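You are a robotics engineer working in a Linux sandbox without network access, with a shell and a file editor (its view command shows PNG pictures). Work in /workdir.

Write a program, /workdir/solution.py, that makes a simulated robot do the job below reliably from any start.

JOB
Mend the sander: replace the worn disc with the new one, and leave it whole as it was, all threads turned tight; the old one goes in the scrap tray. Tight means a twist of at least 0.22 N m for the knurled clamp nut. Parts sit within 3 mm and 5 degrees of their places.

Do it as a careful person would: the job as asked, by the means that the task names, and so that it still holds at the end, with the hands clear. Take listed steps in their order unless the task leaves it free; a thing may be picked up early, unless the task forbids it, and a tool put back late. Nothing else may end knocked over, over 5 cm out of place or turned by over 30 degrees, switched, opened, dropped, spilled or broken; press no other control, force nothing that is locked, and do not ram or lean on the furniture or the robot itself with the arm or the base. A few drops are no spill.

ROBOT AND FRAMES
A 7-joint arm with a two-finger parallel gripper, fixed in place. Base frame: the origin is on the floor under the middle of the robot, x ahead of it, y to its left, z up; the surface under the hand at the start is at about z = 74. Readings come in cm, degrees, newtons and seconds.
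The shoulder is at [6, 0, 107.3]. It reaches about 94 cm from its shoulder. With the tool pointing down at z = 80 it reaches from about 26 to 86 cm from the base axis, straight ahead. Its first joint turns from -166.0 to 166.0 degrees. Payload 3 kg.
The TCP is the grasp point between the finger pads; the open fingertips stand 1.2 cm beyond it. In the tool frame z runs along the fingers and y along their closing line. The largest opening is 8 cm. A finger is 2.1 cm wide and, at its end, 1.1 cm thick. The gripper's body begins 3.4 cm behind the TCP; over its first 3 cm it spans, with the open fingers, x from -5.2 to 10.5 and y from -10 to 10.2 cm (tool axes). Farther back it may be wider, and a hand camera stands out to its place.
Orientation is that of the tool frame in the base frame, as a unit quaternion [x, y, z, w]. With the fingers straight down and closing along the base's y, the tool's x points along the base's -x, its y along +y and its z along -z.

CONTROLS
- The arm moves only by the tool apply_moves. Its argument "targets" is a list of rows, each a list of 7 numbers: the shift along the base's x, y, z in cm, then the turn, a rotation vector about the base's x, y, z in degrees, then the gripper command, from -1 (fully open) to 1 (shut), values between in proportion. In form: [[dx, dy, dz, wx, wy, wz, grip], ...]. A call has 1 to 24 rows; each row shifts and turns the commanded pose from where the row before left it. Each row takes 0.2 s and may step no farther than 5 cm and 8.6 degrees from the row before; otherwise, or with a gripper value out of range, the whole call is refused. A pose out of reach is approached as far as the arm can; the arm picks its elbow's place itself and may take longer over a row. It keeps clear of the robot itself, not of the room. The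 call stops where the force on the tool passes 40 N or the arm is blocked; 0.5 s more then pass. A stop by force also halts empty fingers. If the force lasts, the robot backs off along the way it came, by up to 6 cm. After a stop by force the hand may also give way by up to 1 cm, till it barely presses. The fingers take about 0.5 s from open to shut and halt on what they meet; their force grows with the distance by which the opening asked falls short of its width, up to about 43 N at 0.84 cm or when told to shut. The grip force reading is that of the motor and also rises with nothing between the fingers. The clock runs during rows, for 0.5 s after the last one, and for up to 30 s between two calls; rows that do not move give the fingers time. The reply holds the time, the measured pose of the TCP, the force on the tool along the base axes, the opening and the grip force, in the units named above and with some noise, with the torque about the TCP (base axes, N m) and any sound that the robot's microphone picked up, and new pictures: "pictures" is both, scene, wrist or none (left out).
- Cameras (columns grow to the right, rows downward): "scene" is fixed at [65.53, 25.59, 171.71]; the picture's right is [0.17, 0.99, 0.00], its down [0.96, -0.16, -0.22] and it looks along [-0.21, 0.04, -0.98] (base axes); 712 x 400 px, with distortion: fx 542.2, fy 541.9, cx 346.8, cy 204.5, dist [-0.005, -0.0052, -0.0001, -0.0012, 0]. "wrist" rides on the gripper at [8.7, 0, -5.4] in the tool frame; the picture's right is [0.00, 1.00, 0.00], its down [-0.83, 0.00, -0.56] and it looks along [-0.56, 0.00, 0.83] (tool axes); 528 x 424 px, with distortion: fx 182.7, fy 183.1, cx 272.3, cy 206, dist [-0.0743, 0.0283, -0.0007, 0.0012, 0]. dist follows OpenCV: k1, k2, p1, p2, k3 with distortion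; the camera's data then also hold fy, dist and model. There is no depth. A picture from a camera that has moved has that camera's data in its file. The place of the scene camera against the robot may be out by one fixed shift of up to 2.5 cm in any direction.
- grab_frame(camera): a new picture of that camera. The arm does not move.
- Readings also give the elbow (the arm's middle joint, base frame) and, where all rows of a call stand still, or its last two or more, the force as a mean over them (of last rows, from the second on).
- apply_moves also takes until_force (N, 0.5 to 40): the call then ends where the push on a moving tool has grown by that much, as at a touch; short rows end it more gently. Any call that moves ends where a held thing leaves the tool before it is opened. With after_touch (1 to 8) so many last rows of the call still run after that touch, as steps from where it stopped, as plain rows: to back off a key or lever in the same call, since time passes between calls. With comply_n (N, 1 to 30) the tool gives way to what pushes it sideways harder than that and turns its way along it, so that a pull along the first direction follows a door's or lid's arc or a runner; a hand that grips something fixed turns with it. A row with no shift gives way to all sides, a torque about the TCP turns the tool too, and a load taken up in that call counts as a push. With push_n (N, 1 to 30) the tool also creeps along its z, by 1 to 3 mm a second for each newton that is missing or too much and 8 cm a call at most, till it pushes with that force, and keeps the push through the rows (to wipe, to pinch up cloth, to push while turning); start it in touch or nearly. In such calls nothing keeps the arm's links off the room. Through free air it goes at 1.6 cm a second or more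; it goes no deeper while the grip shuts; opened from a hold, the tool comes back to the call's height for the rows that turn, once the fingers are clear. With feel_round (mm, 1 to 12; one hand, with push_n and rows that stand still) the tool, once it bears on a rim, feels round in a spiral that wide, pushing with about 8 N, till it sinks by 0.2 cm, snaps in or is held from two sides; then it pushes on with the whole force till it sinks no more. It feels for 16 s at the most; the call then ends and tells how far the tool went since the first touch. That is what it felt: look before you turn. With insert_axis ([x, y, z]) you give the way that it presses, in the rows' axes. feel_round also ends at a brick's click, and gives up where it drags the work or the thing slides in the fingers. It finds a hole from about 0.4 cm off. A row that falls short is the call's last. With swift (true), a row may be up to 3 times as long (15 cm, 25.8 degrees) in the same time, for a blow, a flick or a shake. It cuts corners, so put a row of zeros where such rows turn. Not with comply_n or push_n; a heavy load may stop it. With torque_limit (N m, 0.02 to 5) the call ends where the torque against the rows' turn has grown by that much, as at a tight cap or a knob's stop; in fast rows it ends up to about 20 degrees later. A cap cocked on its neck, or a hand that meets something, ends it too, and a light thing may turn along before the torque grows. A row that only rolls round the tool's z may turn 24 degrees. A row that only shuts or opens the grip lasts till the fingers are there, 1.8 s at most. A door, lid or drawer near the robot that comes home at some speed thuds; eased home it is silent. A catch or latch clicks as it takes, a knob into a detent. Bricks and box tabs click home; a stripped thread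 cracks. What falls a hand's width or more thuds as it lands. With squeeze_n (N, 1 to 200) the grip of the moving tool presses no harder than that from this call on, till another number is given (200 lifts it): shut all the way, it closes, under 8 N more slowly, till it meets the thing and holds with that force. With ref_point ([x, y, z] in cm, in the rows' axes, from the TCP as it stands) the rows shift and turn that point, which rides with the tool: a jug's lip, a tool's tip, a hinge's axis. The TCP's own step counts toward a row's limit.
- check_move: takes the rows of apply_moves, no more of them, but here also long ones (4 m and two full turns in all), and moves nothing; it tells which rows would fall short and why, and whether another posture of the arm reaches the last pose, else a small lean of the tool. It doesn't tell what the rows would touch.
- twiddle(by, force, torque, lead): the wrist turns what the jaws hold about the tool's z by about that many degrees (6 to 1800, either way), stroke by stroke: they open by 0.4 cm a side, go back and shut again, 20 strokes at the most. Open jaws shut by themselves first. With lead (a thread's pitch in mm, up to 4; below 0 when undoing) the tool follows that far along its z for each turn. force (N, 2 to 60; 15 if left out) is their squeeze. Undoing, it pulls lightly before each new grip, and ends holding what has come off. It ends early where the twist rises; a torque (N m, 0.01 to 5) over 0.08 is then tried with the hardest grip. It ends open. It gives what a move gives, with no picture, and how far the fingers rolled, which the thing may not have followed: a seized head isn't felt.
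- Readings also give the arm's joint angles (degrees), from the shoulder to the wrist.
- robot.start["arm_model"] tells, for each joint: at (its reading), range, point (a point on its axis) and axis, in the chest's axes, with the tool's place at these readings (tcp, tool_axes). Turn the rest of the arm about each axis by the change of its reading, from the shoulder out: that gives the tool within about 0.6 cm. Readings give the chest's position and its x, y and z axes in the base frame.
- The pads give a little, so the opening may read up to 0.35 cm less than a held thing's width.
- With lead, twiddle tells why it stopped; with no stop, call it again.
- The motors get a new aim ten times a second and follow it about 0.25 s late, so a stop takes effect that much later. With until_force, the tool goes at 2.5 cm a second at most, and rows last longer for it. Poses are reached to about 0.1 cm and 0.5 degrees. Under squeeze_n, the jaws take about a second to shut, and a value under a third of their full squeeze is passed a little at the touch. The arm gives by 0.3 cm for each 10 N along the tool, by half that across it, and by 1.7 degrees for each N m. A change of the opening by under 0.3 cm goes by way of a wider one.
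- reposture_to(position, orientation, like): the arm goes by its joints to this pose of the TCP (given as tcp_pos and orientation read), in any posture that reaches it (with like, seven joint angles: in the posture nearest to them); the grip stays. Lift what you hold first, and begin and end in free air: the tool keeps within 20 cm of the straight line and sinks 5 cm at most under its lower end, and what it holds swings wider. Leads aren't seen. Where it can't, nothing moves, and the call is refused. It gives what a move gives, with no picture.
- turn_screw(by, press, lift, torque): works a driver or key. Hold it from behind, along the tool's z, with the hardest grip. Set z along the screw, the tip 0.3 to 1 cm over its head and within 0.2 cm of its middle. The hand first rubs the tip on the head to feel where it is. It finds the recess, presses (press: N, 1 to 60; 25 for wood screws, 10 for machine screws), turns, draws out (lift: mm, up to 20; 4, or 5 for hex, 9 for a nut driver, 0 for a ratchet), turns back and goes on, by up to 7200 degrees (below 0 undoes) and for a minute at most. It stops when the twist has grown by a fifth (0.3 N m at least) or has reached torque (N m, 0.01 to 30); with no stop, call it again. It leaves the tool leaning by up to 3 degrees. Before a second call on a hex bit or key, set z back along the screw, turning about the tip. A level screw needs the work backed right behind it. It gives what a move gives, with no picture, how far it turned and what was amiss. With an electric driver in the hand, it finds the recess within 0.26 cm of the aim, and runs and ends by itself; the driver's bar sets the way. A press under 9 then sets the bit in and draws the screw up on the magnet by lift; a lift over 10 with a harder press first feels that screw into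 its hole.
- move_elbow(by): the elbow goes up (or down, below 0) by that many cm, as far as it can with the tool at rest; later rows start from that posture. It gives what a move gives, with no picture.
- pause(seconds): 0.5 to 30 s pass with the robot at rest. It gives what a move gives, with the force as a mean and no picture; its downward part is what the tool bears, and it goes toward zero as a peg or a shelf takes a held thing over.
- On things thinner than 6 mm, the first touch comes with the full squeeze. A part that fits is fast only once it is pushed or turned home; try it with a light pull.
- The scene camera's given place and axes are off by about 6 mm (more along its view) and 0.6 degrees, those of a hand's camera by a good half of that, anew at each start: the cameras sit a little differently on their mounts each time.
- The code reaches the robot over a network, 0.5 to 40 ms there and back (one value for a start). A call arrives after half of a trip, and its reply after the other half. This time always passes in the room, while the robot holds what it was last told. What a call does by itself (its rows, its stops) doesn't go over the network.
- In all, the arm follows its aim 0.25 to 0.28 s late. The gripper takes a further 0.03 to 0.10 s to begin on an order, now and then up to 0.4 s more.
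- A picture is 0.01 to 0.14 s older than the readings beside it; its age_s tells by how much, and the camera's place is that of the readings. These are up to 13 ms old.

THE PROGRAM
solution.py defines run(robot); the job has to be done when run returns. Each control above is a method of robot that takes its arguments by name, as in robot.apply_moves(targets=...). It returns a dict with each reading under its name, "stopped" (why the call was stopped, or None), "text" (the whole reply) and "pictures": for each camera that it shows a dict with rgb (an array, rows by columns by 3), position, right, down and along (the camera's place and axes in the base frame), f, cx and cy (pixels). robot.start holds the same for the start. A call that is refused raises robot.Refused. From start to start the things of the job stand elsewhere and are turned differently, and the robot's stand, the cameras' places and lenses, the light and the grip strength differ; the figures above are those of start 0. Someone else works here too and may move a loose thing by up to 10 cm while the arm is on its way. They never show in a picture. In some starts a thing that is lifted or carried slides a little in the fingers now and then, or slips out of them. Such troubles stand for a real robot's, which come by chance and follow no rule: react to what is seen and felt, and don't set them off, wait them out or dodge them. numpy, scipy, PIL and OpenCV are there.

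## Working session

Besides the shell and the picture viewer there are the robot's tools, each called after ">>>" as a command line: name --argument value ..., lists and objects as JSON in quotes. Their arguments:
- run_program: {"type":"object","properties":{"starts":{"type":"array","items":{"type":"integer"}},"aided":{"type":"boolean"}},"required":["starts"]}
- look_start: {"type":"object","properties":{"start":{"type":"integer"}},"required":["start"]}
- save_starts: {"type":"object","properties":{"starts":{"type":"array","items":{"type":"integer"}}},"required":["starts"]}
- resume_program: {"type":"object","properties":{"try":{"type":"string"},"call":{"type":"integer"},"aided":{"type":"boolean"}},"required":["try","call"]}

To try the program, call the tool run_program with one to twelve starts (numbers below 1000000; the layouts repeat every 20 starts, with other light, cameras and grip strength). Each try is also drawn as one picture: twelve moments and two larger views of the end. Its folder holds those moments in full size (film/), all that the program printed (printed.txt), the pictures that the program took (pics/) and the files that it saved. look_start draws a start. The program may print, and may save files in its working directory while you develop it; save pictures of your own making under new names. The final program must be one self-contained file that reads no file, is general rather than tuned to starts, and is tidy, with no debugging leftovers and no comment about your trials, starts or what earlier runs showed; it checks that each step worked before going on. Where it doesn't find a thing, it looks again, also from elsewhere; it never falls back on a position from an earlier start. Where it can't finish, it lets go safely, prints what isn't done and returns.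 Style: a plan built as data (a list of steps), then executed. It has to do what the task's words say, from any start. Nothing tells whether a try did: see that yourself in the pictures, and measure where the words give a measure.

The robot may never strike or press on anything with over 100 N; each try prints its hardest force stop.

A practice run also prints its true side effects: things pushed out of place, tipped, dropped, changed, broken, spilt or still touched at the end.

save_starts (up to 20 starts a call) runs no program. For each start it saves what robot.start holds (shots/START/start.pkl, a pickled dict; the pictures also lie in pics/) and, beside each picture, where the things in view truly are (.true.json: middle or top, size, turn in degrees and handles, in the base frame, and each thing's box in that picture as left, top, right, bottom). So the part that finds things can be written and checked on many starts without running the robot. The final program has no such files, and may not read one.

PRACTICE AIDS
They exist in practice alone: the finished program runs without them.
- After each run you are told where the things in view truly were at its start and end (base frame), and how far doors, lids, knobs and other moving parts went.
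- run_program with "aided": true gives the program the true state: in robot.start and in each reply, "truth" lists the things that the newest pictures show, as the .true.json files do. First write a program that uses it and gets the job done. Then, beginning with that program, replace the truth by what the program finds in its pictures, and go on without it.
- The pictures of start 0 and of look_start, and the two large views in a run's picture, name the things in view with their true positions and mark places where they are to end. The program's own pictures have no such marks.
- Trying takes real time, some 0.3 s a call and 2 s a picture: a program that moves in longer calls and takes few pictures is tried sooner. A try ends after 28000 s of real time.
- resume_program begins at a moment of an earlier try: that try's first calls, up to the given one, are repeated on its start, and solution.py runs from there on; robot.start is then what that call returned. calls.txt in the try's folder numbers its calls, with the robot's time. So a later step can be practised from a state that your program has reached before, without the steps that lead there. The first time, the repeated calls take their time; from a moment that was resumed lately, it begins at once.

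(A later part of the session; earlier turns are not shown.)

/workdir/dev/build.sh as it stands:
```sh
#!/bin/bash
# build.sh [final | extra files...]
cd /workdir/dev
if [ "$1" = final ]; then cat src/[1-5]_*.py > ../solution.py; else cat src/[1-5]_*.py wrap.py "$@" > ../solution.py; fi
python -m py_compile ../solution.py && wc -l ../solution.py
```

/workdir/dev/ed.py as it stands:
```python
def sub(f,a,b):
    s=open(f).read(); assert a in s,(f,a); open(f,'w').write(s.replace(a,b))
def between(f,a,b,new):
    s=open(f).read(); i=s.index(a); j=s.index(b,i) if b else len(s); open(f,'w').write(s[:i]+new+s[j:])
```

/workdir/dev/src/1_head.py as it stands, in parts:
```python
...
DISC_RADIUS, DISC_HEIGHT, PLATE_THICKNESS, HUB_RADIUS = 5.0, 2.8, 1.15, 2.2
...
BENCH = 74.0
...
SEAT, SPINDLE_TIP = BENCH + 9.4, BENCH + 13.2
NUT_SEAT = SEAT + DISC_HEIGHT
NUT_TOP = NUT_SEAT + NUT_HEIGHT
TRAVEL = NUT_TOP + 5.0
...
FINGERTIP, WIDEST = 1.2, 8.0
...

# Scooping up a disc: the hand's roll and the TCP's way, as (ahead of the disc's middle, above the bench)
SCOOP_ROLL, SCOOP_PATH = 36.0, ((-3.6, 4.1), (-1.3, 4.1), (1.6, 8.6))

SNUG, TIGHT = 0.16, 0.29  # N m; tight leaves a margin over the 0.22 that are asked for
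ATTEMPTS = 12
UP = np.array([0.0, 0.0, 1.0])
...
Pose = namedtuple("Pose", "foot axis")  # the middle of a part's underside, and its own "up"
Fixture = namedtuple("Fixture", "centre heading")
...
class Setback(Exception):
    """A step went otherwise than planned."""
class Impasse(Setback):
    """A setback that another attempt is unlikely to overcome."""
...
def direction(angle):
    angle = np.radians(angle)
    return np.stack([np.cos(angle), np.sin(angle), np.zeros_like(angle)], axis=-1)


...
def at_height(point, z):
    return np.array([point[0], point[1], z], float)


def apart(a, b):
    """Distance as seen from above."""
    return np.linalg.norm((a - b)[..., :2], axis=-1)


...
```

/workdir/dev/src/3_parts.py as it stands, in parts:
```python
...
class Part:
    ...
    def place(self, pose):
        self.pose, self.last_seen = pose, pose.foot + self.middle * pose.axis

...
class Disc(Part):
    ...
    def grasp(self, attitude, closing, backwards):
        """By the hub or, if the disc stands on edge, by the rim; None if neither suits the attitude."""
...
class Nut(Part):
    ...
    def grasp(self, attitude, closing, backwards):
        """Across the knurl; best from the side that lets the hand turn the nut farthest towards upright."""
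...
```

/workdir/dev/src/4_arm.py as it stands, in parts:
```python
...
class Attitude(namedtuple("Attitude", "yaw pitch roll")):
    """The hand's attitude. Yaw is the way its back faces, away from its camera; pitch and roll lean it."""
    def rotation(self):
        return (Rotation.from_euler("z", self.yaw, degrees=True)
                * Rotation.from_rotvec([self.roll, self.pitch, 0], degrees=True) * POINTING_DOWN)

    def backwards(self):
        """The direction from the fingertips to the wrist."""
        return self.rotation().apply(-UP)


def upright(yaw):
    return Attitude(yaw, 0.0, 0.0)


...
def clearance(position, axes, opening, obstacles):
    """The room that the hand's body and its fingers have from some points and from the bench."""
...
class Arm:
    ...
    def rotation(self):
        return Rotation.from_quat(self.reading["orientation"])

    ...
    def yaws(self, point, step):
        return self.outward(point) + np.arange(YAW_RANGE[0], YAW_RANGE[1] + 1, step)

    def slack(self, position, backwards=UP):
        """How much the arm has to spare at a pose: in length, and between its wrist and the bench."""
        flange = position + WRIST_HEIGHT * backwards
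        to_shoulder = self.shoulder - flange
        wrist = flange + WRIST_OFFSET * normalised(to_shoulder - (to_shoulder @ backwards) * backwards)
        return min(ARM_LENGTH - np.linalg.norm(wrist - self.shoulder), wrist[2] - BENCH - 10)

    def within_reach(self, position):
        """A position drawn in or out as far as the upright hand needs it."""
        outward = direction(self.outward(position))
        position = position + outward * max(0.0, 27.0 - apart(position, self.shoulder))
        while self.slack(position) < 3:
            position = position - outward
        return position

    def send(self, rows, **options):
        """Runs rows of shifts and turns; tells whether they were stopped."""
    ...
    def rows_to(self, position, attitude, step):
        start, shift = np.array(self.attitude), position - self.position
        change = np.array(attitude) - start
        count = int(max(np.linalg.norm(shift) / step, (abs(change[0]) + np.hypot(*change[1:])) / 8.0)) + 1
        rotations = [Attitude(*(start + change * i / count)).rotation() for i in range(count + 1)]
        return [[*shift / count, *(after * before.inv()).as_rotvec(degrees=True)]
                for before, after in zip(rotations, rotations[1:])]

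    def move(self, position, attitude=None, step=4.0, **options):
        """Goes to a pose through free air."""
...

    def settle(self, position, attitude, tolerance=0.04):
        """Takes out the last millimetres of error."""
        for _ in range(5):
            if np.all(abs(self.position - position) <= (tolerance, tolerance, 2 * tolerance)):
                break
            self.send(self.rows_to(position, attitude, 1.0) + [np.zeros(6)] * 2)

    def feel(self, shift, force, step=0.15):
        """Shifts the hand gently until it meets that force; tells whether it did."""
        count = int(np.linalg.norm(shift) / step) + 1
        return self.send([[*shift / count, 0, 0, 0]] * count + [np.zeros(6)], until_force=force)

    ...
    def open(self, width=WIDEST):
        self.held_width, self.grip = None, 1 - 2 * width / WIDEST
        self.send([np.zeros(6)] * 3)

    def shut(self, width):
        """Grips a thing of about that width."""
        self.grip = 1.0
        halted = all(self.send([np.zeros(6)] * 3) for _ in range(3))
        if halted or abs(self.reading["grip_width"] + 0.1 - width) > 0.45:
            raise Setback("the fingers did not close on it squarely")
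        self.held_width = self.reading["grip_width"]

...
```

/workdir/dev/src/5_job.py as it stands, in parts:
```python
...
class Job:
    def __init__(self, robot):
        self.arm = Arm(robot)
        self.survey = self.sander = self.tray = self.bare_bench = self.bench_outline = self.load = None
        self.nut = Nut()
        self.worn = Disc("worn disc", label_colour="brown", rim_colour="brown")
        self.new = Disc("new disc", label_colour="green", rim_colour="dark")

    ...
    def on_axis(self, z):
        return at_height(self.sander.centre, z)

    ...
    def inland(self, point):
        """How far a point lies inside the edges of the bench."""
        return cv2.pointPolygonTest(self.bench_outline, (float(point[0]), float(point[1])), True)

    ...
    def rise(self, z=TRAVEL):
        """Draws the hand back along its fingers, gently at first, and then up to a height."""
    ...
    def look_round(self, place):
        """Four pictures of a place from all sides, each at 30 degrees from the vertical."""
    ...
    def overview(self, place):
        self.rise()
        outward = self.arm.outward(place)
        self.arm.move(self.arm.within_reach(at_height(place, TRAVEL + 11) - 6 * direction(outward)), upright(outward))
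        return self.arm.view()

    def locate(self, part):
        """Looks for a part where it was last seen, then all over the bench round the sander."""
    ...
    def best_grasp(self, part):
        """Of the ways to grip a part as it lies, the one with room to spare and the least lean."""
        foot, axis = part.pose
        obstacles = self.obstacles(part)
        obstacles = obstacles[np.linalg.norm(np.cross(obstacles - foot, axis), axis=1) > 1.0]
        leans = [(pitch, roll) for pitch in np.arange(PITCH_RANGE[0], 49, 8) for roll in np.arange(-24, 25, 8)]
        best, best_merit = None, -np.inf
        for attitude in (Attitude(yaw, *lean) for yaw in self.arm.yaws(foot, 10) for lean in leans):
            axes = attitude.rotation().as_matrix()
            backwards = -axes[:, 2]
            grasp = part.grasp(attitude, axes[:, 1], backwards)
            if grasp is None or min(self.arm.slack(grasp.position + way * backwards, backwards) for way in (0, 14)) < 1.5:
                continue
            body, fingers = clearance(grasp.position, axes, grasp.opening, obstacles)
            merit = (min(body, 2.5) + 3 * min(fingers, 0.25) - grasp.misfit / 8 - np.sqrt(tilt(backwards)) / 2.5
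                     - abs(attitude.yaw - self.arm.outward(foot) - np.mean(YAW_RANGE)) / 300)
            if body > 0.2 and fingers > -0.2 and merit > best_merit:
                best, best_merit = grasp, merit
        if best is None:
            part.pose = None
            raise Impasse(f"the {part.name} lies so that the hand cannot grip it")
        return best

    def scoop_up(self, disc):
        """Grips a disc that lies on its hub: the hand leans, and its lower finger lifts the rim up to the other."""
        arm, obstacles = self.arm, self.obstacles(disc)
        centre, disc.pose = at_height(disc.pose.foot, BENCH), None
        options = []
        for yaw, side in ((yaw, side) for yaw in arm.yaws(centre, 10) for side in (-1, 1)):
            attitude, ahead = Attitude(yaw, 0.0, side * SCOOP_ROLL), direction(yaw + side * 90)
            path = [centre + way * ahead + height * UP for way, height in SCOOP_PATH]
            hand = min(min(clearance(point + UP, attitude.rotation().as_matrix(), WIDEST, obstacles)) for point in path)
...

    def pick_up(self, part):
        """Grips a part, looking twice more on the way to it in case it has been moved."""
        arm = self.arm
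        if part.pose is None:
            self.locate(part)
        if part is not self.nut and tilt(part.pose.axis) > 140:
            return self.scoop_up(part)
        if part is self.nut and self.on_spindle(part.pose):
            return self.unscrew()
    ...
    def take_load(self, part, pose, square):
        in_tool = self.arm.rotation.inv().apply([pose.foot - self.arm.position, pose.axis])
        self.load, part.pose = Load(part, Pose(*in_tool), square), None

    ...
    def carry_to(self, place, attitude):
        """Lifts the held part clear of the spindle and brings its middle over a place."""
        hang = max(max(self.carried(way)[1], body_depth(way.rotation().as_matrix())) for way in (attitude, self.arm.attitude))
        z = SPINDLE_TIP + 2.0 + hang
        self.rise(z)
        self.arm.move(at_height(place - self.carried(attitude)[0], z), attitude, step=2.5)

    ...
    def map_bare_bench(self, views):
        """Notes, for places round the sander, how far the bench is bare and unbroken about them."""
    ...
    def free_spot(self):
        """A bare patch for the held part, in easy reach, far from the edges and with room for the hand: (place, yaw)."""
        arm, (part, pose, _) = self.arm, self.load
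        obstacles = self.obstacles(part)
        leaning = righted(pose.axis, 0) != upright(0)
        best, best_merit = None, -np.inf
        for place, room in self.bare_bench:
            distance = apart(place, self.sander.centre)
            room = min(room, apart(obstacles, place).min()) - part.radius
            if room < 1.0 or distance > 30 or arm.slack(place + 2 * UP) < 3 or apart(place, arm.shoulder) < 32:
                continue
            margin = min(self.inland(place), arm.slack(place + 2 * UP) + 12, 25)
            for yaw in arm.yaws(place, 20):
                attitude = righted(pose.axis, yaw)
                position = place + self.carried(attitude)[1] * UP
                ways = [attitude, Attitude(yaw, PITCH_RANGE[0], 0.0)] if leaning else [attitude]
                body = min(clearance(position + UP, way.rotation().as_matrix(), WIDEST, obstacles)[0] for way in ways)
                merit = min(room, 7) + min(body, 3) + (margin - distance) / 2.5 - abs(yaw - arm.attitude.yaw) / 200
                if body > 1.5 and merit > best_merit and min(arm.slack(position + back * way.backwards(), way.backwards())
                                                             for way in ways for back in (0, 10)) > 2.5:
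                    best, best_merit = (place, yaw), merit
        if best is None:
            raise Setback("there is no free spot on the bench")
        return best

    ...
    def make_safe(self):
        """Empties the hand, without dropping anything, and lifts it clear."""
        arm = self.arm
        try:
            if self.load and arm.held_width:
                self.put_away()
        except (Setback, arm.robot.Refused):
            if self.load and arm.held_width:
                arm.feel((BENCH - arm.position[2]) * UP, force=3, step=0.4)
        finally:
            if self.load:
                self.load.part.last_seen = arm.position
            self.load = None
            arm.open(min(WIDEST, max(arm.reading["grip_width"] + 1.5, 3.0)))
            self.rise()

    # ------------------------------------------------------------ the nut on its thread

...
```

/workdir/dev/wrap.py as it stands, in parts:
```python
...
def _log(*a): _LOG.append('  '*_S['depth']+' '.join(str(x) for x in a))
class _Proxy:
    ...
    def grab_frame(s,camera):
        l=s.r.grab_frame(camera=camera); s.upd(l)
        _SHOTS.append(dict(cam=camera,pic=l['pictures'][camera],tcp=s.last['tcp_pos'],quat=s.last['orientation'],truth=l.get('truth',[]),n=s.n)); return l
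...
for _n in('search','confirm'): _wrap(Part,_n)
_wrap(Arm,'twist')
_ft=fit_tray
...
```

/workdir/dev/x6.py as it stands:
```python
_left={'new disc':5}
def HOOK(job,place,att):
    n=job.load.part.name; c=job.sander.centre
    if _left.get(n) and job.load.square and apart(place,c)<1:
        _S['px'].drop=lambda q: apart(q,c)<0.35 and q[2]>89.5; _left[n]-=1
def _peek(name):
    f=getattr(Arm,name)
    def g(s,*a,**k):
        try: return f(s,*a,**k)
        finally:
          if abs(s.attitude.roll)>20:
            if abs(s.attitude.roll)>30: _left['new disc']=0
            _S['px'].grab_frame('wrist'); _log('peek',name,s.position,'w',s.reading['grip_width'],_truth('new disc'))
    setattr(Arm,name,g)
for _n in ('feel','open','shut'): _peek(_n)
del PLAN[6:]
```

```bash
cd /workdir/dev/src; python - <<'E'
exec(open('../ed.py').read())
between('1_head.py',"# Scooping up a disc","SNUG, TIGHT",'''# Scooping up a disc: the TCP's way, as (ahead of the disc's middle, above the bench, the hand's roll)
SCOOP_PATH = ((-3.6, 4.1, 36.0), (-1.3, 4.1, 36.0), (-0.5, 7.1, 50.0))

''')
between('5_job.py',"    def scoop_up(","    def pick_up(",'''    def scoop_path(self, disc):
        """Of the sides from which a finger can get under a disc's rim, the one with most room: a list of poses."""
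        arm, obstacles, centre = self.arm, self.obstacles(disc), at_height(disc.pose.foot, BENCH)
        best, best_merit = None, -np.inf
        for yaw, side in ((yaw, side) for yaw in arm.yaws(centre, 10) for side in (-1, 1)):
            ahead = direction(yaw + side * 90)
            path = [(centre + way * ahead + height * UP, Attitude(yaw, 0.0, side * roll)) for way, height, roll in SCOOP_PATH]
            hand = min(min(clearance(point + 0.3 * UP, way.rotation().as_matrix(), WIDEST, obstacles)) for point, way in path)
            room = apart(obstacles, centre + 3 * ahead).min() - DISC_RADIUS
            reach = min(arm.slack(point, way.backwards()) for point, way in path)
            merit = min(room, 2) + min(reach, 8) / 4 + min(self.inland(centre + 8 * ahead), 8) / 4 + self.random.random()
            if hand > 0.3 and merit > best_merit and all(arm.reaches(point, way.backwards()) for point, way in path):
                best, best_merit = path, merit
        disc.pose = None
        if best is None:
            raise Impasse(f"there is no room for the hand beside the {disc.name}")
        return best

    def scoop_up(self, disc):
        """Grips a disc that lies on its hub: the hand leans, and its lower finger lifts the rim up to the other."""
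        arm = self.arm
        (beside, attitude), *path = self.scoop_path(disc)
        self.rise()
        arm.grip = -1.0
        arm.move(at_height(beside, TRAVEL), attitude)
        arm.move(beside + 3.5 * UP, attitude, step=2.5)
        arm.feel(-4.1 * UP, force=3)
        if arm.position[2] > beside[2] + 0.4:
            raise Setback(f"the fingers met something beside the {disc.name}")
        error = (arm.position[2] + 0.1 - beside[2]) * UP
        for point, attitude in [(beside, attitude), *path]:
            if arm.send(arm.rows_to(point + error, attitude, 0.3) + [np.zeros(6)], until_force=8):
                raise Setback(f"the {disc.name} does not give way")
        for width in (6.0, 4.0, 2.5):
            arm.open(width)
        arm.shut(PLATE_THICKNESS)
        axis = arm.rotation.apply([0, -np.sign(attitude.roll), 0])
        self.take_load(disc, Pose(arm.position - DISC_RADIUS * attitude.backwards() - disc.middle * axis, axis), square=False)

''')
sub('5_job.py','''        self.nut = Nut()
''','''        self.random = np.random.default_rng(0)  # to vary a choice from one attempt to the next
        self.nut = Nut()
''')
sub('4_arm.py','''    def within_reach(''','''    def reaches(self, position, backwards=UP):
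        """Whether a pose is in easy reach. A hand that leaned far towards a near shoulder would flip the wrist."""
        lean = -np.degrees(np.arcsin(backwards @ direction(self.outward(position))))
        return self.slack(position, backwards) > 2 and lean < max(0.75 * (apart(position, self.shoulder) - 36), 1)

    def within_reach(''')
sub('4_arm.py','''    def settle(''','''    def unwind(self):
        """Brings the arm back to its usual posture, high above the bench, if the wrist has flipped."""
        if abs(self.reading["joint angles"][4]) > 100:
            self.send([[0, 0, 2, 0, 0, 0]] * 5)
            outward = float(self.outward(self.position))
            self.reading = self.robot.reposture_to(
                position=at_height(self.shoulder + 45 * direction(outward), TRAVEL + 19).tolist(),
                orientation=upright(outward + 45).rotation().as_quat().tolist(), like=[outward, -20, 0, 135, 0, 65, -45])

    def settle(''')
sub('5_job.py','''            if grasp is None or min(self.arm.slack(grasp.position + way * backwards, backwards) for way in (0, 14)) < 1.5:''',
'''            if grasp is None or not all(self.arm.reaches(grasp.position + way * backwards, backwards) for way in (0, 14)):''')
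sub('5_job.py','''                if body > 1.5 and merit > best_merit and min(arm.slack(position + back * way.backwards(), way.backwards())
                                                             for way in ways for back in (0, 10)) > 2.5:''',
'''                if body > 1.5 and merit > best_merit and all(arm.reaches(position + back * way.backwards(), way.backwards())
                                                             for way in ways for back in (0, 10)):''')
sub('5_job.py','''            arm.open(min(WIDEST, max(arm.reading["grip_width"] + 1.5, 3.0)))
            self.rise()
''','''            arm.open(min(WIDEST, max(arm.reading["grip_width"] + 1.5, 3.0)))
            self.rise()
            arm.unwind()
''')
E
cd /workdir; sed -i "s/for _n in ('feel','open','shut')/for _n in ('open','shut')/" dev/x6.py; sed -i "s/^_wrap(Arm,'twist')/_wrap(Arm,'twist'); _wrap(Job,'scoop_path')/" dev/wrap.py; dev/build.sh x6.py
```

```text
1334 ../solution.py
```

>>> run_program --starts '[36,38,45,49,51,52]' --aided true

```text
start 36: the program ran to its end; ended at 434 s after 215 calls; force stops 0; side effects: none; picture: runs/032_start36/film.png
truly, at the start (base frame, cm): new disc middle [53.8, 50.9, 75.4], turned -175.0 degrees; knurled clamp nut middle [52.3, 32.5, 87.1], turned -45.0 degrees; worn disc middle [52.3, 32.5, 84.8], turned -45.0 degrees; scrap tray top [65.8, 17.7, 74.4], turned -45.0 degrees
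truly, at the end (base frame, cm): new disc middle [52.3, 32.5, 84.8], turned 124.0 degrees; knurled clamp nut middle [66.1, 46.6, 74.9], turned -52.0 degrees; worn disc middle [66.1, 17.4, 75.8], turned -82.0 degrees; scrap tray top [65.8, 17.7, 74.4], turned -45.0 degrees; scrap tray middle [65.8, 17.7, 77.0], turned -45.0 degrees
While trying to fit the new disc: it slipped out of the fingers.
Done: the new disc is on, the nut is tight and the worn disc is in the scrap tray.

start 38: the program ran to its end; ended at 774 s after 414 calls; force stops 0; side effects: none; picture: runs/032_start38/film.png
truly, at the start (base frame, cm): new disc middle [48.1, 60.1, 75.4], turned 55.0 degrees; knurled clamp nut middle [55.9, 43.1, 87.1], turned -45.0 degrees; worn disc middle [55.9, 43.1, 84.8], turned -45.0 degrees; scrap tray top [69.3, 28.3, 74.4], turned -45.0 degrees; scrap tray middle [69.3, 28.3, 77.0], turned -45.0 degrees
truly, at the end (base frame, cm): new disc middle [55.9, 43.1, 84.8], turned -169.0 degrees; knurled clamp nut middle [43.8, 35.2, 74.9], turned 164.0 degrees; worn disc middle [69.5, 28.4, 75.8], turned -87.0 degrees; scrap tray top [69.3, 28.3, 74.4], turned -45.0 degrees; scrap tray middle [69.3, 28.3, 77.0], turned -45.0 degrees
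While trying to fit the new disc: it slipped out of the fingers.
While trying to fit the new disc: it slipped out of the fingers.
While trying to fit the new disc: it slipped out of the fingers.
While trying to fit the new disc: the fingers did not close on it squarely.
While trying to fit the new disc: the fingers did not close on it squarely.
While trying to fit the new disc: the fingers did not close on it squarely.
While trying to fit the new disc: the fingers did not close on it squarely.
Done: the new disc is on, the nut is tight and the worn disc is in the scrap tray.

start 45: the program ran to its end; ended at 565 s after 299 calls; force stops 0; side effects: none; picture: runs/032_start45/film.png
truly, at the start (base frame, cm): new disc middle [41.2, 59.4, 75.4], turned -133.0 degrees; knurled clamp nut middle [52.3, 39.6, 87.1], turned -45.0 degrees; worn disc middle [52.3, 39.6, 84.8], turned -45.0 degrees; scrap tray top [65.8, 24.8, 74.4], turned -45.0 degrees; scrap tray middle [65.8, 24.8, 77.0], turned -45.0 degrees
truly, at the end (base frame, cm): new disc middle [52.3, 39.6, 84.8], turned -38.0 degrees; knurled clamp nut middle [57.0, 57.6, 74.9], turned -39.0 degrees; worn disc middle [65.9, 24.6, 75.8], turned -86.0 degrees; scrap tray middle [65.8, 24.8, 77.0], turned -45.0 degrees
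While trying to fit the new disc: it slipped out of the fingers.
While trying to fit the new disc: the fingers did not close on it squarely.
While trying to fit the new disc: the fingers did not close on it squarely.
While trying to fit the new disc: the fingers did not close on it squarely.
Done: the new disc is on, the nut is tight and the worn disc is in the scrap tray.

start 49: the program ran to its end; ended at 529 s after 267 calls; force stops 0; side effects: none; picture: runs/032_start49/film.png
truly, at the start (base frame, cm): new disc middle [38.8, 53.9, 75.4], turned 169.0 degrees; knurled clamp nut middle [45.2, 39.6, 87.1], turned -45.0 degrees; worn disc middle [45.2, 39.6, 84.8], turned -45.0 degrees; scrap tray top [58.7, 24.8, 74.4], turned -45.0 degrees; scrap tray middle [58.7, 24.8, 77.0], turned -45.0 degrees
truly, at the end (base frame, cm): new disc middle [45.2, 39.6, 84.8], turned 109.0 degrees; knurled clamp nut middle [63.3, 49.6, 74.9], turned 2.0 degrees; worn disc middle [59.2, 24.5, 75.8], turned -91.0 degrees; scrap tray top [58.7, 24.8, 74.4], turned -45.0 degrees; scrap tray middle [58.7, 24.8, 77.0], turned -45.0 degrees
While trying to fit the new disc: the new disc is not where it was.
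While trying to fit the new disc: it slipped out of the fingers.
While trying to fit the new disc: it slipped out of the fingers.
Done: the new disc is on, the nut is tight and the worn disc is in the scrap tray.

start 51: the program ran to its end; ended at 520 s after 264 calls; force stops 0; side effects: none; picture: runs/032_start51/film.png
truly, at the start (base frame, cm): new disc middle [35.7, 51.8, 75.4], turned -40.0 degrees; knurled clamp nut middle [45.3, 32.5, 87.1], turned -45.0 degrees; worn disc middle [45.3, 32.5, 84.8], turned -45.0 degrees; scrap tray top [58.7, 17.7, 74.4], turned -45.0 degrees
truly, at the end (base frame, cm): new disc middle [45.2, 32.6, 84.8], turned 145.0 degrees; knurled clamp nut middle [57.4, 50.7, 74.9], turned -54.0 degrees; worn disc middle [59.0, 17.5, 75.8], turned -85.0 degrees; scrap tray top [58.7, 17.7, 74.4], turned -45.0 degrees; scrap tray middle [58.7, 17.7, 77.0], turned -45.0 degrees
While trying to fit the new disc: the new disc is not where it was.
While trying to fit the new disc: it slipped out of the fingers.
While trying to fit the new disc: the fingers did not close on it squarely.
Done: the new disc is on, the nut is tight and the worn disc is in the scrap tray.

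start 52: the program ran to its end; ended at 788 s after 416 calls; force stops 0; side effects: head disc new was dropped, not set down; picture: runs/032_start52/film.png
truly, at the start (base frame, cm): new disc middle [22.7, 42.0, 75.4], turned -105.0 degrees; knurled clamp nut middle [45.2, 32.5, 87.1], turned -45.0 degrees; worn disc middle [45.2, 32.5, 84.8], turned -45.0 degrees; scrap tray top [58.7, 17.7, 74.4], turned -45.0 degrees
truly, at the end (base frame, cm): new disc middle [45.3, 32.5, 84.8], turned -23.0 degrees; knurled clamp nut middle [57.2, 44.5, 74.9], turned -39.0 degrees; worn disc middle [58.8, 17.3, 75.8], turned -86.0 degrees; scrap tray top [58.7, 17.7, 74.4], turned -45.0 degrees; scrap tray middle [58.7, 17.7, 77.0], turned -45.0 degrees
While trying to fit the new disc: it slipped out of the fingers.
While trying to fit the new disc: it slipped out of the fingers.
While trying to fit the new disc: it slipped out of the fingers.
While trying to fit the new disc: it slipped out of the fingers.
While trying to fit the new disc: the fingers did not close on it squarely.
While trying to fit the new disc: the fingers did not close on it squarely.
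While trying to fit the new disc: the fingers did not close on it squarely.
While trying to fit the new disc: the fingers did not close on it squarely.
Done: the new disc is on, the nut is tight and the worn disc is in the scrap tray.
```

```bash
cd /workdir; sed -n '/== fit the new/,$p' runs/032_start52/log.txt | grep -vE "confirm|fit_tray|best_grasp|make_safe|locate|free_spot" | cut -c1-180 | sed -E 's/Pose\(\[[^]]*\] /(/' | head -120
```

```text
== fit the new disc #129
pick_up new disc #129 t 269
  take_load new disc (tilt 0 az 0) #137 t 284 w 4.25 f 35 TRUE [22.7, 42.0, 75.4] tilt 0
carry_to [45.25 32.55  0.  ] (113.26,0.00,0.00) #137 t 284 !! it slipped out of the fingers
  DROP at [45.26 32.53 91.93] [45.34, 32.5, 96.48]
pick_up new disc #141 t 296
    search . . [45.34 32.5  96.49] 18 #149 t 309 -> (0.93,(tilt 3 az 133)) centre [29.33 55.44 75.47] TRUE [29.3, 55.3, 75.4] tilt 0
    search . . [29.36 55.41 74.65] 18 #157 t 323 -> (0.92,(tilt 1 az 98)) centre [29.34 55.35 75.28] TRUE [29.3, 55.3, 75.4] tilt 0
  take_load new disc (tilt 0 az 0) #169 t 344 w 4.32 f 35 TRUE [29.4, 55.3, 75.4] tilt 0
carry_to [45.25 32.55  0.  ] (112.17,0.00,0.00) #169 t 344 !! it slipped out of the fingers
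  DROP at [45.33 32.53 92.04] [45.26, 32.42, 96.72]
pick_up new disc #173 t 355
    search . . [45.26 32.42 96.73] 18 #181 t 368 -> (0.81,(tilt 6 az 154)) centre [33.35 38.76 75.7 ] TRUE [33.2, 38.8, 75.4] tilt 0
    search . . [33.42 38.72 74.88] 18 #189 t 383 -> (0.93,(tilt 2 az 154)) centre [33.25 38.75 75.36] TRUE [33.2, 38.8, 75.4] tilt 0
  take_load new disc (tilt 0 az 0) #198 t 402 w 4.17 f 35 TRUE [33.2, 38.7, 75.4] tilt 0
carry_to [45.25 32.55  0.  ] (-10.44,0.00,0.00) #198 t 402 !! it slipped out of the fingers
  DROP at [45.25 32.53 91.98] [45.35, 32.5, 96.57]
pick_up new disc #202 t 412
    search . . [45.35 32.5  96.58] 18 #210 t 424 -> (0.61,(tilt 168 az -75)) centre [25.85 56.15 74.8 ] TRUE [25.7, 56.5, 75.4] tilt 180
    search . . [25.8  56.32 75.61] 18 #218 t 439 -> (0.89,(tilt 180 az -172)) centre [25.78 56.49 75.12] TRUE [25.7, 56.5, 75.4] tilt 180
  scoop_up new disc #218 t 439
    scoop_path new disc #218 t 439 -> .
    #221 t 452.8 [22.82, 58.54, 77.99] w 8.0 F [-0.6, -0.1, 0.3] T 0.01 stopped in row 24: the force on the tool changed b []
    peek open [25.4  56.88 81.05] w 5.99 TRUE [27.8, 55.3, 76.2] tilt 154
    peek open [25.4  56.88 81.05] w 4.0 TRUE [28.2, 55.0, 76.4] tilt 149
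    peek open [25.4  56.87 81.04] w 2.48 TRUE [28.6, 54.8, 76.6] tilt 145
    peek shut [25.4  56.87 81.04] w 1.24 TRUE [28.8, 54.6, 76.8] tilt 142
    take_load new disc (tilt 140 az 146) #232 t 464 w 1.24 f 35 TRUE [28.8, 54.6, 76.8] tilt 142
lay_down [49.27 52.48 74.  ] 95.50 #232 t 464 !! it slipped out of the fingers
  carry_to [49.27 52.48 74.  ] (95.50,0.00,22.00) #232 t 464 !! it slipped out of the fingers
    #236 t 475.8 [49.77, 53.07, 98.65] w 0.0 F [2.6, -2.0, -2.0] T -0.07 stopped in row 15: the held thing left the tool; t ['heard: thud']
pick_up new disc #237 t 478 !! the fingers did not close on it squarely
    search . . [49.77 53.07 98.66] 18 #245 t 492 -> (0.86,(tilt 176 az -18)) centre [35.08 56.28 75.07] TRUE [35.1, 56.2, 75.4] tilt 180
    search . . [35.03 56.29 75.89] 18 #253 t 506 -> (0.89,(tilt 179 az 176)) centre [35.15 56.22 75.12] TRUE [35.1, 56.2, 75.4] tilt 180
  scoop_up new disc #253 t 506 !! the fingers did not close on it squarely
    scoop_path new disc #253 t 506 -> .
    #256 t 520.9 [31.79, 57.6, 78.01] w 7.97 F [0.4, -0.1, 0.6] T 0.02 stopped in row 24: the force on the tool changed b []
    peek open [34.73 56.34 81.06] w 5.99 TRUE [37.8, 55.1, 76.1] tilt 157
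    peek open [34.72 56.34 81.06] w 3.97 TRUE [38.3, 54.8, 76.2] tilt 151
    peek open [34.73 56.34 81.06] w 2.51 TRUE [39.4, 54.5, 75.4] tilt 180
    peek shut [34.73 56.34 81.06] w 0.03 TRUE [39.4, 54.5, 75.4] tilt 180
  peek open [34.73 56.34 81.06] w 2.99 TRUE [39.4, 54.5, 75.4] tilt 180
pick_up new disc #272 t 539 !! the fingers did not close on it squarely
    search . . [35.16 56.22 76.22] 18 #280 t 553 -> (0.88,(tilt 176 az 162)) centre [39.49 54.39 75.12] TRUE [39.4, 54.5, 75.4] tilt 180
  scoop_up new disc #280 t 553 !! the fingers did not close on it squarely
    scoop_path new disc #280 t 553 -> .
    #283 t 565.6 [36.62, 56.47, 77.98] w 8.01 F [-0.5, 0.2, -0.1] T 0.02 stopped in row 24: the force on the tool changed b []
    peek open [39.23 54.64 81.11] w 6.02 TRUE [41.6, 53.0, 76.1] tilt 154
    peek open [39.23 54.64 81.11] w 4.02 TRUE [42.1, 52.7, 76.4] tilt 149
    peek open [39.23 54.64 81.11] w 2.53 TRUE [41.9, 52.4, 75.4] tilt 180
    peek shut [39.23 54.64 81.11] w 0.0 TRUE [41.9, 52.4, 75.4] tilt 180
  peek open [39.23 54.64 81.11] w 3.0 TRUE [41.9, 52.4, 75.4] tilt 180
pick_up new disc #299 t 584 !! the fingers did not close on it squarely
    search . . [39.54 54.37 76.22] 18 #307 t 595 -> (0.89,(tilt 178 az 132)) centre [41.92 52.41 75.11] TRUE [41.9, 52.4, 75.4] tilt 180
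  scoop_up new disc #307 t 595 !! the fingers did not close on it squarely
    scoop_path new disc #307 t 595 -> .
    #310 t 610.1 [38.81, 54.24, 77.99] w 8.02 F [-0.5, -0.5, 0.2] T 0.0 stopped in row 24: the force on the tool changed b []
    peek open [41.51 52.7  81.04] w 5.99 TRUE [44.3, 51.2, 76.1] tilt 156
    peek open [41.5  52.7  81.03] w 4.01 TRUE [44.7, 51.0, 76.3] tilt 150
    peek open [41.5  52.7  81.02] w 2.5 TRUE [44.9, 50.8, 75.4] tilt 180
    peek shut [41.5  52.7  81.02] w 0.0 TRUE [44.9, 50.8, 75.4] tilt 180
  peek open [41.5  52.7  81.03] w 2.98 TRUE [44.9, 50.8, 75.4] tilt 180
pick_up new disc #326 t 628 !! the fingers did not close on it squarely
    search . . [41.94 52.39 76.22] 18 #334 t 642 -> (0.89,(tilt 177 az 158)) centre [44.99 50.74 75.08] TRUE [44.9, 50.8, 75.4] tilt 180
  scoop_up new disc #334 t 642 !! the fingers did not close on it squarely
    scoop_path new disc #334 t 642 -> .
    #338 t 659.6 [42.08, 52.63, 78.02] w 7.98 F [0.0, -0.5, 1.6] T 0.02 stopped in row 24: the force on the tool changed b []
    peek open [44.69 51.02 81.11] w 5.99 TRUE [47.2, 49.5, 76.2] tilt 154
    peek open [44.69 51.02 81.11] w 4.01 TRUE [47.9, 49.0, 76.2] tilt 152
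    peek open [44.69 51.02 81.11] w 2.52 TRUE [48.3, 48.4, 75.4] tilt 180
    peek shut [44.69 51.02 81.11] w 0.01 TRUE [48.3, 48.4, 75.4] tilt 180
  peek open [44.69 51.02 81.11] w 2.99 TRUE [48.3, 48.4, 75.4] tilt 180
pick_up new disc #354 t 678
    search . . [45.03 50.73 76.22] 18 #362 t 692 -> (0.89,(tilt 177 az 151)) centre [48.36 48.33 75.13] TRUE [48.3, 48.4, 75.4] tilt 180
  scoop_up new disc #362 t 692
    scoop_path new disc #362 t 692 -> .
    #366 t 705.5 [46.39, 51.4, 77.99] w 7.98 F [-0.8, -0.9, -0.1] T 0.01 stopped in row 2: the force on the tool changed by []
    peek open [48.22 48.82 81.04] w 6.0 TRUE [49.7, 46.6, 76.2] tilt 153
    peek open [48.22 48.82 81.04] w 4.01 TRUE [50.0, 46.1, 76.5] tilt 148
    peek open [48.22 48.82 81.03] w 2.5 TRUE [50.2, 45.8, 76.7] tilt 145
    peek shut [48.23 48.82 81.05] w 1.24 TRUE [50.3, 45.6, 76.9] tilt 141
    take_load new disc (tilt 140 az 123) #377 t 717 w 1.24 f 35 TRUE [50.3, 45.6, 76.9] tilt 141
lay_down [49.27 52.48 74.  ] 175.50 #377 t 717
  carry_to [49.27 52.48 74.  ] (175.50,0.00,-22.00) #377 t 717
  #383 t 735.6 [49.19, 50.58, 84.05] w 1.24 F [0.0, 0.0, 1.0] T 0.01 stopped in row 23: the force on the tool changed b []
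  peek open [49.15 50.59 84.03] w 7.0 TRUE [49.1, 51.0, 75.4] tilt 0
pick_up new disc #388 t 742
    search . . [49.34 52.46 74.58] 18 #396 t 754 -> (0.93,(tilt 0 az -98)) centre [49.16 50.93 75.23] TRUE [49.1, 51.0, 75.4] tilt 0
  take_load new disc (tilt 0 az 0) #404 t 770 w 4.32 f 35 TRUE [49.2, 51.0, 75.4] tilt 0
carry_to [45.25 32.55  0.  ] (94.62,0.00,0.00) #404 t 770
#409 t 783.5 [45.3, 32.51, 86.19] w 4.27 F [-0.6, 0.2, 0.0] T 0.0 stopped in row 6: the force on the tool changed by []
```

```bash
cd /workdir; grep -h -B1 "heard" runs/0*/log.txt | cut -c1-200 | head -20; cp -r dev/src dev/src_bak_032; cat > dev/x9.py <<'E'
def _see(job,tag):
    a=job.arm; _S['px'].grab_frame('wrist'); t=_T['new ']
    _log(tag,a.position,'w',a.reading['grip_width'],'F',a.reading['force'],'disc',t['centre'],t['tilt'])
    return np.array(t['centre'],float),t['tilt']
def rear_up(job,centre,floor,yaw,variant):
    arm=job.arm; ahead=direction(yaw+90); att=Attitude(yaw,0.,variant['roll'])
    top=at_height(centre,floor+DISC_HEIGHT+FINGERTIP)+1.3*ahead
    job.rise(); arm.grip=-1.
    arm.move(at_height(top,TRAVEL),att); arm.move(top+2.5*UP,att); arm.settle(top+2.5*UP,att)
    arm.feel(-3.2*UP,force=2); _see(job,'touch')
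    arm.send([[*(-0.25*ahead-0.1*UP),0,0,0]]*10+[np.zeros(6)],until_force=12); _see(job,'tipped')
    arm.grip=1.
    arm.send([np.zeros(6)]*3,squeeze_n=variant['squeeze']); _see(job,'closed')
    for i in range(variant['steps']):
        arm.send([[*(0.25*UP),0,0,0]]*4); _see(job,'rise')
    arm.send([np.zeros(6)]*3,squeeze_n=200); _see(job,'full')
    arm.send([[0,0,.5,0,0,0]]*4); _see(job,'lift')
    arm.send([[0,0,-.5,0,0,0]]*4,until_force=3)
    arm.send(arm.rows_to(arm.position+1.5*ahead,Attitude(yaw,0.,variant['end']),1),until_force=8); _see(job,'leaned')
    arm.open(); _see(job,'open'); job.rise()
def _run(robot):
    job=Job(robot); _S['job']=job; arm=job.arm
    job.overview(np.array([48.,38,74])); tt={t['name'][:4]:t for t in _SHOTS[-1]['truth'] if 'centre' in t}
    job.sander=Fixture(at_height(tt['knur']['centre'],0),314.); job.tray=Fixture(at_height(tt['scra']['centre'],74),135.)
    job.map_bare_bench(job.look_round(job.on_axis(NUT_TOP)))
    job.nut.place(Pose(job.on_axis(NUT_SEAT),UP)); job.worn.place(Pose(job.on_axis(SEAT),UP))
    job.new.last_seen=np.array(tt['new ']['centre'],float)
    variants=[dict(roll=0.,squeeze=5,steps=4,end=22.),dict(roll=6.,squeeze=5,steps=4,end=22.),dict(roll=0.,squeeze=15,steps=4,end=22.),dict(roll=6.,squeeze=200,steps=4,end=-22.)]
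    for k in range(14):
        if not variants: break
        job.locate(job.new); c=np.array(_T['new ']['centre'],float)
        if _T['new ']['tilt']<170:
            job.pick_up(job.new); spot=job.sander.centre+2.0*direction(150.)
            job.carry_to(spot,upright(arm.attitude.yaw)); arm.open(); job.load=None; job.rise(97); job.new.last_seen=spot+10*direction(150.); continue
        ob=job.obstacles(job.new)
        yaw=max(arm.yaws(c,10)[2:-2],key=lambda y: min(clearance(at_height(c,77.2),upright(y).rotation().as_matrix(),8,ob)[0],4)+min(apart(ob,c-4*direction(y+90)).min(),9))
        v=variants.pop(0); _log('VARIANT',v,c,yaw); rear_up(job,c,BENCH,yaw,v); job.new.last_seen=c
E
dev/build.sh x9.py
```

```text
carry_to [38.53 40.92  0.  ] (180.46,0.00,0.00) #95 t 196
#99 t 201.0 [38.42, 40.72, 90.81] w 3.94 F [0.0, 0.1, -0.9] T 0.0  ['heard: thud']
--
carry_to [43.18 45.17  0.  ] (100.87,0.00,0.00) #136 t 279
#140 t 285.9 [43.07, 45.34, 90.88] w 3.92 F [0.0, 0.1, -0.4] T -0.02  ['heard: thud']
--
  locate clamp nut #140 t 286
    #141 t 287.9 [43.12, 45.26, 93.09] w 3.92 F [0.3, -0.2, 0.8] T 0.02  ['heard: thud, thud']
--
carry_to [54.4  34.96  0.  ] (169.09,0.00,0.00) #91 t 190
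#95 t 195.4 [54.45, 35.07, 90.72] w 3.93 F [0.0, 0.2, -0.2] T 0.03  ['heard: thud']
--
carry_to [49.6  40.98  0.  ] (82.46,0.00,0.00) #131 t 281
#135 t 288.0 [49.66, 41.13, 90.85] w 3.93 F [0.0, -0.1, 0.1] T 0.01  ['heard: thud']
--
carry_to [41.3  35.46  0.  ] (82.13,0.00,0.00) #174 t 372
#178 t 379.3 [41.47, 35.27, 90.94] w 3.88 F [0.2, -0.7, -0.3] T 0.02  ['heard: thud']
--
carry_to [44.35 33.43  0.  ] (92.59,0.00,0.00) #276 t 611
#280 t 618.2 [44.3, 33.53, 90.81] w 3.91 F [0.0, -0.4, -0.2] T 0.06  ['heard: thud']
1355 ../solution.py
```

>>> run_program --starts '[49,52]' --aided true

```text
start 49: the program ran to its end; ended at 498 s after 329 calls; force stops 1, the hardest at 40 N; side effects: none; picture: runs/033_start49/film.png
truly, at the start (base frame, cm): new disc middle [38.8, 53.9, 75.4], turned 169.0 degrees; knurled clamp nut middle [45.2, 39.6, 87.1], turned -45.0 degrees; worn disc middle [45.2, 39.6, 84.8], turned -45.0 degrees; scrap tray top [58.7, 24.8, 74.4], turned -45.0 degrees; scrap tray middle [58.7, 24.8, 77.0], turned -45.0 degrees
truly, at the end (base frame, cm): new disc middle [27.5, 40.8, 75.4], turned -25.0 degrees; knurled clamp nut middle [45.2, 39.6, 87.1], turned -45.0 degrees; worn disc middle [45.2, 39.6, 84.8], turned -45.0 degrees; scrap tray top [58.7, 24.8, 74.4], turned -45.0 degrees; scrap tray middle [58.7, 24.8, 77.0], turned -45.0 degrees

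start 52: the program ran to its end; ended at 391 s after 251 calls; force stops 3, the hardest at 40 N; side effects: none; picture: runs/033_start52/film.png
truly, at the start (base frame, cm): new disc middle [22.7, 42.0, 75.4], turned -105.0 degrees; knurled clamp nut middle [45.2, 32.5, 87.1], turned -45.0 degrees; worn disc middle [45.2, 32.5, 84.8], turned -45.0 degrees; scrap tray top [58.7, 17.7, 74.4], turned -45.0 degrees
truly, at the end (base frame, cm): new disc middle [19.4, 33.4, 75.4], turned -52.0 degrees; knurled clamp nut middle [45.2, 32.5, 87.1], turned -45.0 degrees; worn disc middle [45.2, 32.5, 84.8], turned -45.0 degrees; scrap tray top [58.7, 17.7, 74.4], turned -45.0 degrees; scrap tray middle [58.7, 17.7, 77.0], turned -45.0 degrees
CRASH Setback('the arm fell short of its aim')
```

```bash
cd /workdir; for s in 49 52; do echo == $s; grep -E "^(VARIANT|touch|tipped|closed|rise|full|lift|leaned|open|#)" runs/033_start$s/log.txt | cut -c1-150; done
```

```text
== 49
VARIANT {'roll': 0.0, 'squeeze': 5, 'steps': 4, 'end': 22.0} [31.2 44.9 75.4] -14.307454230528286
#183 t 301.2 [31.61, 46.17, 78.0] w 8.01 F [-0.2, -0.3, 1.3] T 0.04 stopped in row 19: the force on the tool changed b []
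touch [31.61 46.17 78.  ] w 8.01 F [-0.2, -0.3, 1.3] disc [31.2, 44.9, 75.4] 180
tipped [30.97 43.75 76.94] w 8.01 F [-0.8, 0.0, 0.9] disc [30.8, 43.6, 76.2] 151
closed [30.94 43.82 77.18] w 7.28 F [-0.6, -1.6, 5.2] disc [30.7, 43.5, 76.3] 149
rise [30.95 43.79 78.2 ] w 5.5 F [-0.7, -0.3, 5.1] disc [30.4, 42.6, 76.3] 150
rise [30.97 43.78 79.04] w 4.41 F [-0.6, 0.3, 1.0] disc [30.0, 41.1, 75.4] 179
rise [30.93 43.83 79.99] w 2.31 F [0.7, -0.3, 0.0] disc [30.0, 41.2, 75.4] 180
rise [31.   43.77 80.99] w 0.0 F [0.3, -0.1, 0.8] disc [30.0, 41.2, 75.4] 180
full [30.99 43.78 80.99] w 0.0 F [-0.7, -0.9, -0.4] disc [30.0, 41.2, 75.4] 180
lift [30.97 43.74 83.05] w 0.0 F [0.1, -0.2, 1.3] disc [30.0, 41.2, 75.4] 180
leaned [31.36 45.22 81.05] w 0.0 F [0.0, 0.8, 0.6] disc [30.0, 41.2, 75.4] 180
open [31.33 45.21 81.04] w 7.97 F [-0.1, -0.8, 0.4] disc [30.0, 41.2, 75.4] 180
VARIANT {'roll': 6.0, 'squeeze': 5, 'steps': 4, 'end': 22.0} [30.  41.2 75.4] -15.226171809442391
#225 t 361.3 [30.33, 42.41, 78.51] w 7.97 F [0.1, 0.3, 1.4] T 0.0 stopped in row 16: the force on the tool changed b []
touch [30.33 42.41 78.51] w 7.97 F [0.1, 0.3, 1.4] disc [30.0, 41.3, 75.4] 180
tipped [29.63 40.08 77.51] w 7.97 F [-0.9, -0.6, 0.1] disc [29.5, 39.8, 76.2] 152
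closed [29.67 40.11 77.59] w 7.52 F [0.1, 0.6, 4.9] disc [29.5, 39.7, 76.2] 150
rise [29.66 40.07 78.5 ] w 5.34 F [0.5, -1.0, 0.1] disc [29.2, 38.8, 75.4] 180
rise [29.63 40.02 79.46] w 3.36 F [0.1, 0.3, -0.3] disc [29.2, 38.8, 75.4] 180
rise [29.58 39.99 80.5 ] w 1.46 F [-0.7, -0.5, -0.2] disc [29.2, 38.8, 75.4] 180
rise [29.6  40.02 81.51] w 0.03 F [-0.1, 0.4, 0.0] disc [29.2, 38.8, 75.4] 180
full [29.61 40.02 81.5 ] w 0.03 F [-0.9, 0.2, 0.8] disc [29.2, 38.8, 75.4] 180
lift [29.57 40.   83.5 ] w 0.03 F [1.5, 0.3, 1.0] disc [29.2, 38.8, 75.4] 180
leaned [30.02 41.47 81.53] w 0.03 F [0.2, -0.4, -0.9] disc [29.2, 38.8, 75.4] 180
open [30.03 41.55 81.49] w 7.98 F [0.0, 0.2, 0.1] disc [29.2, 38.8, 75.4] 180
VARIANT {'roll': 0.0, 'squeeze': 15, 'steps': 4, 'end': 22.0} [29.2 38.8 75.4] -15.88118530504812
#264 t 417.9 [29.58, 40.01, 78.0] w 7.98 F [-0.2, -0.5, -0.4] T -0.01 stopped in row 18: the force on the tool changed b []
touch [29.58 40.01 78.  ] w 7.98 F [-0.2, -0.5, -0.4] disc [29.2, 38.8, 75.4] 180
tipped [28.86 37.71 76.99] w 7.98 F [-0.6, -0.3, 0.1] disc [28.7, 37.5, 76.2] 152
closed [28.94 37.69 77.33] w 6.89 F [-0.7, 0.0, 11.2] disc [28.7, 37.2, 76.4] 148
#270 t 428.2 [28.92, 37.66, 78.08] w 5.86 F [-0.7, 0.2, 4.0] T -0.02 stopped in row 4: the force on the tool passed its []
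rise [28.92 37.66 78.08] w 5.86 F [-0.7, 0.2, 4.0] disc [28.5, 36.5, 76.2] 150
rise [28.95 37.62 79.05] w 4.06 F [0.4, -0.5, 0.8] disc [28.0, 35.6, 76.2] 153
rise [28.94 37.58 80.09] w 3.01 F [-0.4, -1.1, 2.9] disc [27.9, 35.5, 76.6] 145
rise [28.96 37.6  81.1 ] w 2.45 F [0.0, -0.5, 3.9] disc [28.0, 35.6, 77.1] 137
full [28.98 37.59 81.18] w 2.29 F [-1.2, -1.2, 7.2] disc [28.0, 35.6, 77.2] 137
#280 t 435.1 [28.95, 37.58, 82.41] w 0.0 F [0.0, -0.6, 0.6] T 0.01 stopped in row 4: the held thing left the tool; th []
lift [28.95 37.58 82.41] w 0.0 F [0.0, -0.6, 0.6] disc [27.8, 35.1, 75.4] 180
leaned [29.37 39.05 80.44] w 0.0 F [-0.8, -0.4, -0.7] disc [27.8, 35.1, 75.4] 180
open [29.37 38.99 80.44] w 8.0 F [0.6, 0.1, 0.5] disc [27.8, 35.1, 75.4] 180
VARIANT {'roll': 6.0, 'squeeze': 200, 'steps': 4, 'end': -22.0} [27.8 35.1 75.4] -16.848159269939018
#304 t 477.4 [28.15, 36.37, 77.58] w 8.0 F [0.2, 0.7, 0.4] T 0.0 stopped in row 22: the force on the tool changed b []
touch [28.15 36.37 77.58] w 8.0 F [0.2, 0.7, 0.4] disc [27.7, 42.8, 75.4] 180
#306 t 479.5 [27.81, 35.1, 77.51] w 8.0 F [-0.3, -0.1, 1.7] T -0.02 stopped in row 8: the force on the tool changed by []
tipped [27.81 35.1  77.51] w 8.0 F [-0.3, -0.1, 1.7] disc [27.4, 42.4, 75.4] 180
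closed [27.81 35.08 77.53] w 0.0 F [0.7, -0.6, 1.6] disc [27.4, 40.6, 75.7] 171
rise [27.83 35.11 78.44] w 0.0 F [-0.2, 0.1, -1.1] disc [27.5, 40.8, 75.4] 180
rise [27.79 35.08 79.45] w 0.0 F [-0.2, 0.5, 0.6] disc [27.5, 40.8, 75.4] 180
rise [27.81 35.06 80.47] w 0.0 F [0.9, 0.0, 0.1] disc [27.5, 40.8, 75.4] 180
rise [27.85 35.12 81.48] w 0.0 F [0.6, -0.2, -0.5] disc [27.5, 40.8, 75.4] 180
full [27.86 35.11 81.46] w 0.0 F [-0.1, -0.4, 0.5] disc [27.5, 40.8, 75.4] 180
lift [27.78 35.1  83.43] w 0.0 F [0.0, 0.0, -0.3] disc [27.5, 40.8, 75.4] 180
leaned [28.25 36.55 81.43] w 0.0 F [-0.3, 0.3, -0.2] disc [27.5, 40.8, 75.4] 180
open [28.26 36.52 81.43] w 7.99 F [0.1, -0.8, 0.2] disc [27.5, 40.8, 75.4] 180
== 52
VARIANT {'roll': 0.0, 'squeeze': 5, 'steps': 4, 'end': 22.0} [19.5 39.3 75.4] -3.945142066201356
#187 t 308.0 [19.6, 40.59, 78.03] w 7.95 F [0.4, 0.7, 0.4] T 0.0 stopped in row 18: the force on the tool changed b []
touch [19.6  40.59 78.03] w 7.95 F [0.4, 0.7, 0.4] disc [19.5, 39.3, 75.4] 180
tipped [19.47 38.09 77.03] w 7.96 F [0.2, 0.0, 0.4] disc [19.4, 37.8, 76.2] 152
closed [19.43 38.13 77.1 ] w 7.63 F [-0.1, -0.4, 3.8] disc [19.3, 37.8, 76.2] 151
rise [19.42 38.11 78.01] w 6.24 F [-0.5, 0.2, 1.0] disc [19.3, 36.9, 76.1] 154
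rise [19.4  38.1  78.99] w 4.49 F [0.0, 0.2, 0.3] disc [19.3, 36.0, 75.4] 180
rise [19.42 38.1  80.  ] w 2.38 F [0.4, 0.4, 0.5] disc [19.3, 36.0, 75.4] 180
rise [19.44 38.11 81.02] w 0.0 F [-0.5, 0.8, 0.3] disc [19.3, 36.0, 75.4] 180
full [19.45 38.11 81.02] w 0.0 F [-0.3, 0.3, 0.5] disc [19.3, 36.0, 75.4] 180
lift [19.45 38.09 82.9 ] w 0.0 F [0.0, -0.3, -0.3] disc [19.3, 36.0, 75.4] 180
leaned [19.45 39.57 81.  ] w 0.0 F [-0.1, 0.5, -0.4] disc [19.3, 36.0, 75.4] 180
open [19.49 39.55 81.01] w 8.0 F [-0.3, 1.4, -0.5] disc [19.3, 36.0, 75.4] 180
VARIANT {'roll': 6.0, 'squeeze': 5, 'steps': 4, 'end': 22.0} [19.3 36.  75.4] -5.262465242212272
#225 t 365.2 [19.49, 37.18, 78.51] w 8.0 F [-0.1, 0.2, 0.6] T 0.06 stopped in row 16: the force on the tool changed b []
touch [19.49 37.18 78.51] w 8.0 F [-0.1, 0.2, 0.6] disc [19.3, 36.0, 75.4] 180
tipped [19.23 34.62 77.49] w 8.0 F [0.3, 0.0, 2.2] disc [19.5, 34.2, 76.2] 152
closed [19.28 34.62 77.58] w 7.68 F [0.1, -0.7, 6.8] disc [19.5, 34.1, 76.2] 151
rise [19.3  34.65 78.47] w 6.19 F [-0.3, 0.3, 0.5] disc [19.4, 33.4, 75.4] 180
rise [19.26 34.69 79.49] w 4.22 F [0.0, -0.4, 0.6] disc [19.4, 33.4, 75.4] 180
rise [19.26 34.71 80.52] w 2.26 F [-0.5, -0.3, 0.6] disc [19.4, 33.4, 75.4] 180
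rise [19.26 34.67 81.47] w 0.0 F [-0.8, 0.1, 0.4] disc [19.4, 33.4, 75.4] 180
full [19.26 34.67 81.46] w 0.0 F [0.2, -0.4, 0.1] disc [19.4, 33.4, 75.4] 180
lift [19.26 34.66 83.47] w 0.0 F [-0.2, 1.1, 0.4] disc [19.4, 33.4, 75.4] 180
leaned [19.49 36.14 81.55] w 0.0 F [-0.4, -0.6, 0.5] disc [19.4, 33.4, 75.4] 180
open [19.37 36.15 81.49] w 7.97 F [0.9, 0.5, -0.3] disc [19.4, 33.4, 75.4] 180
```

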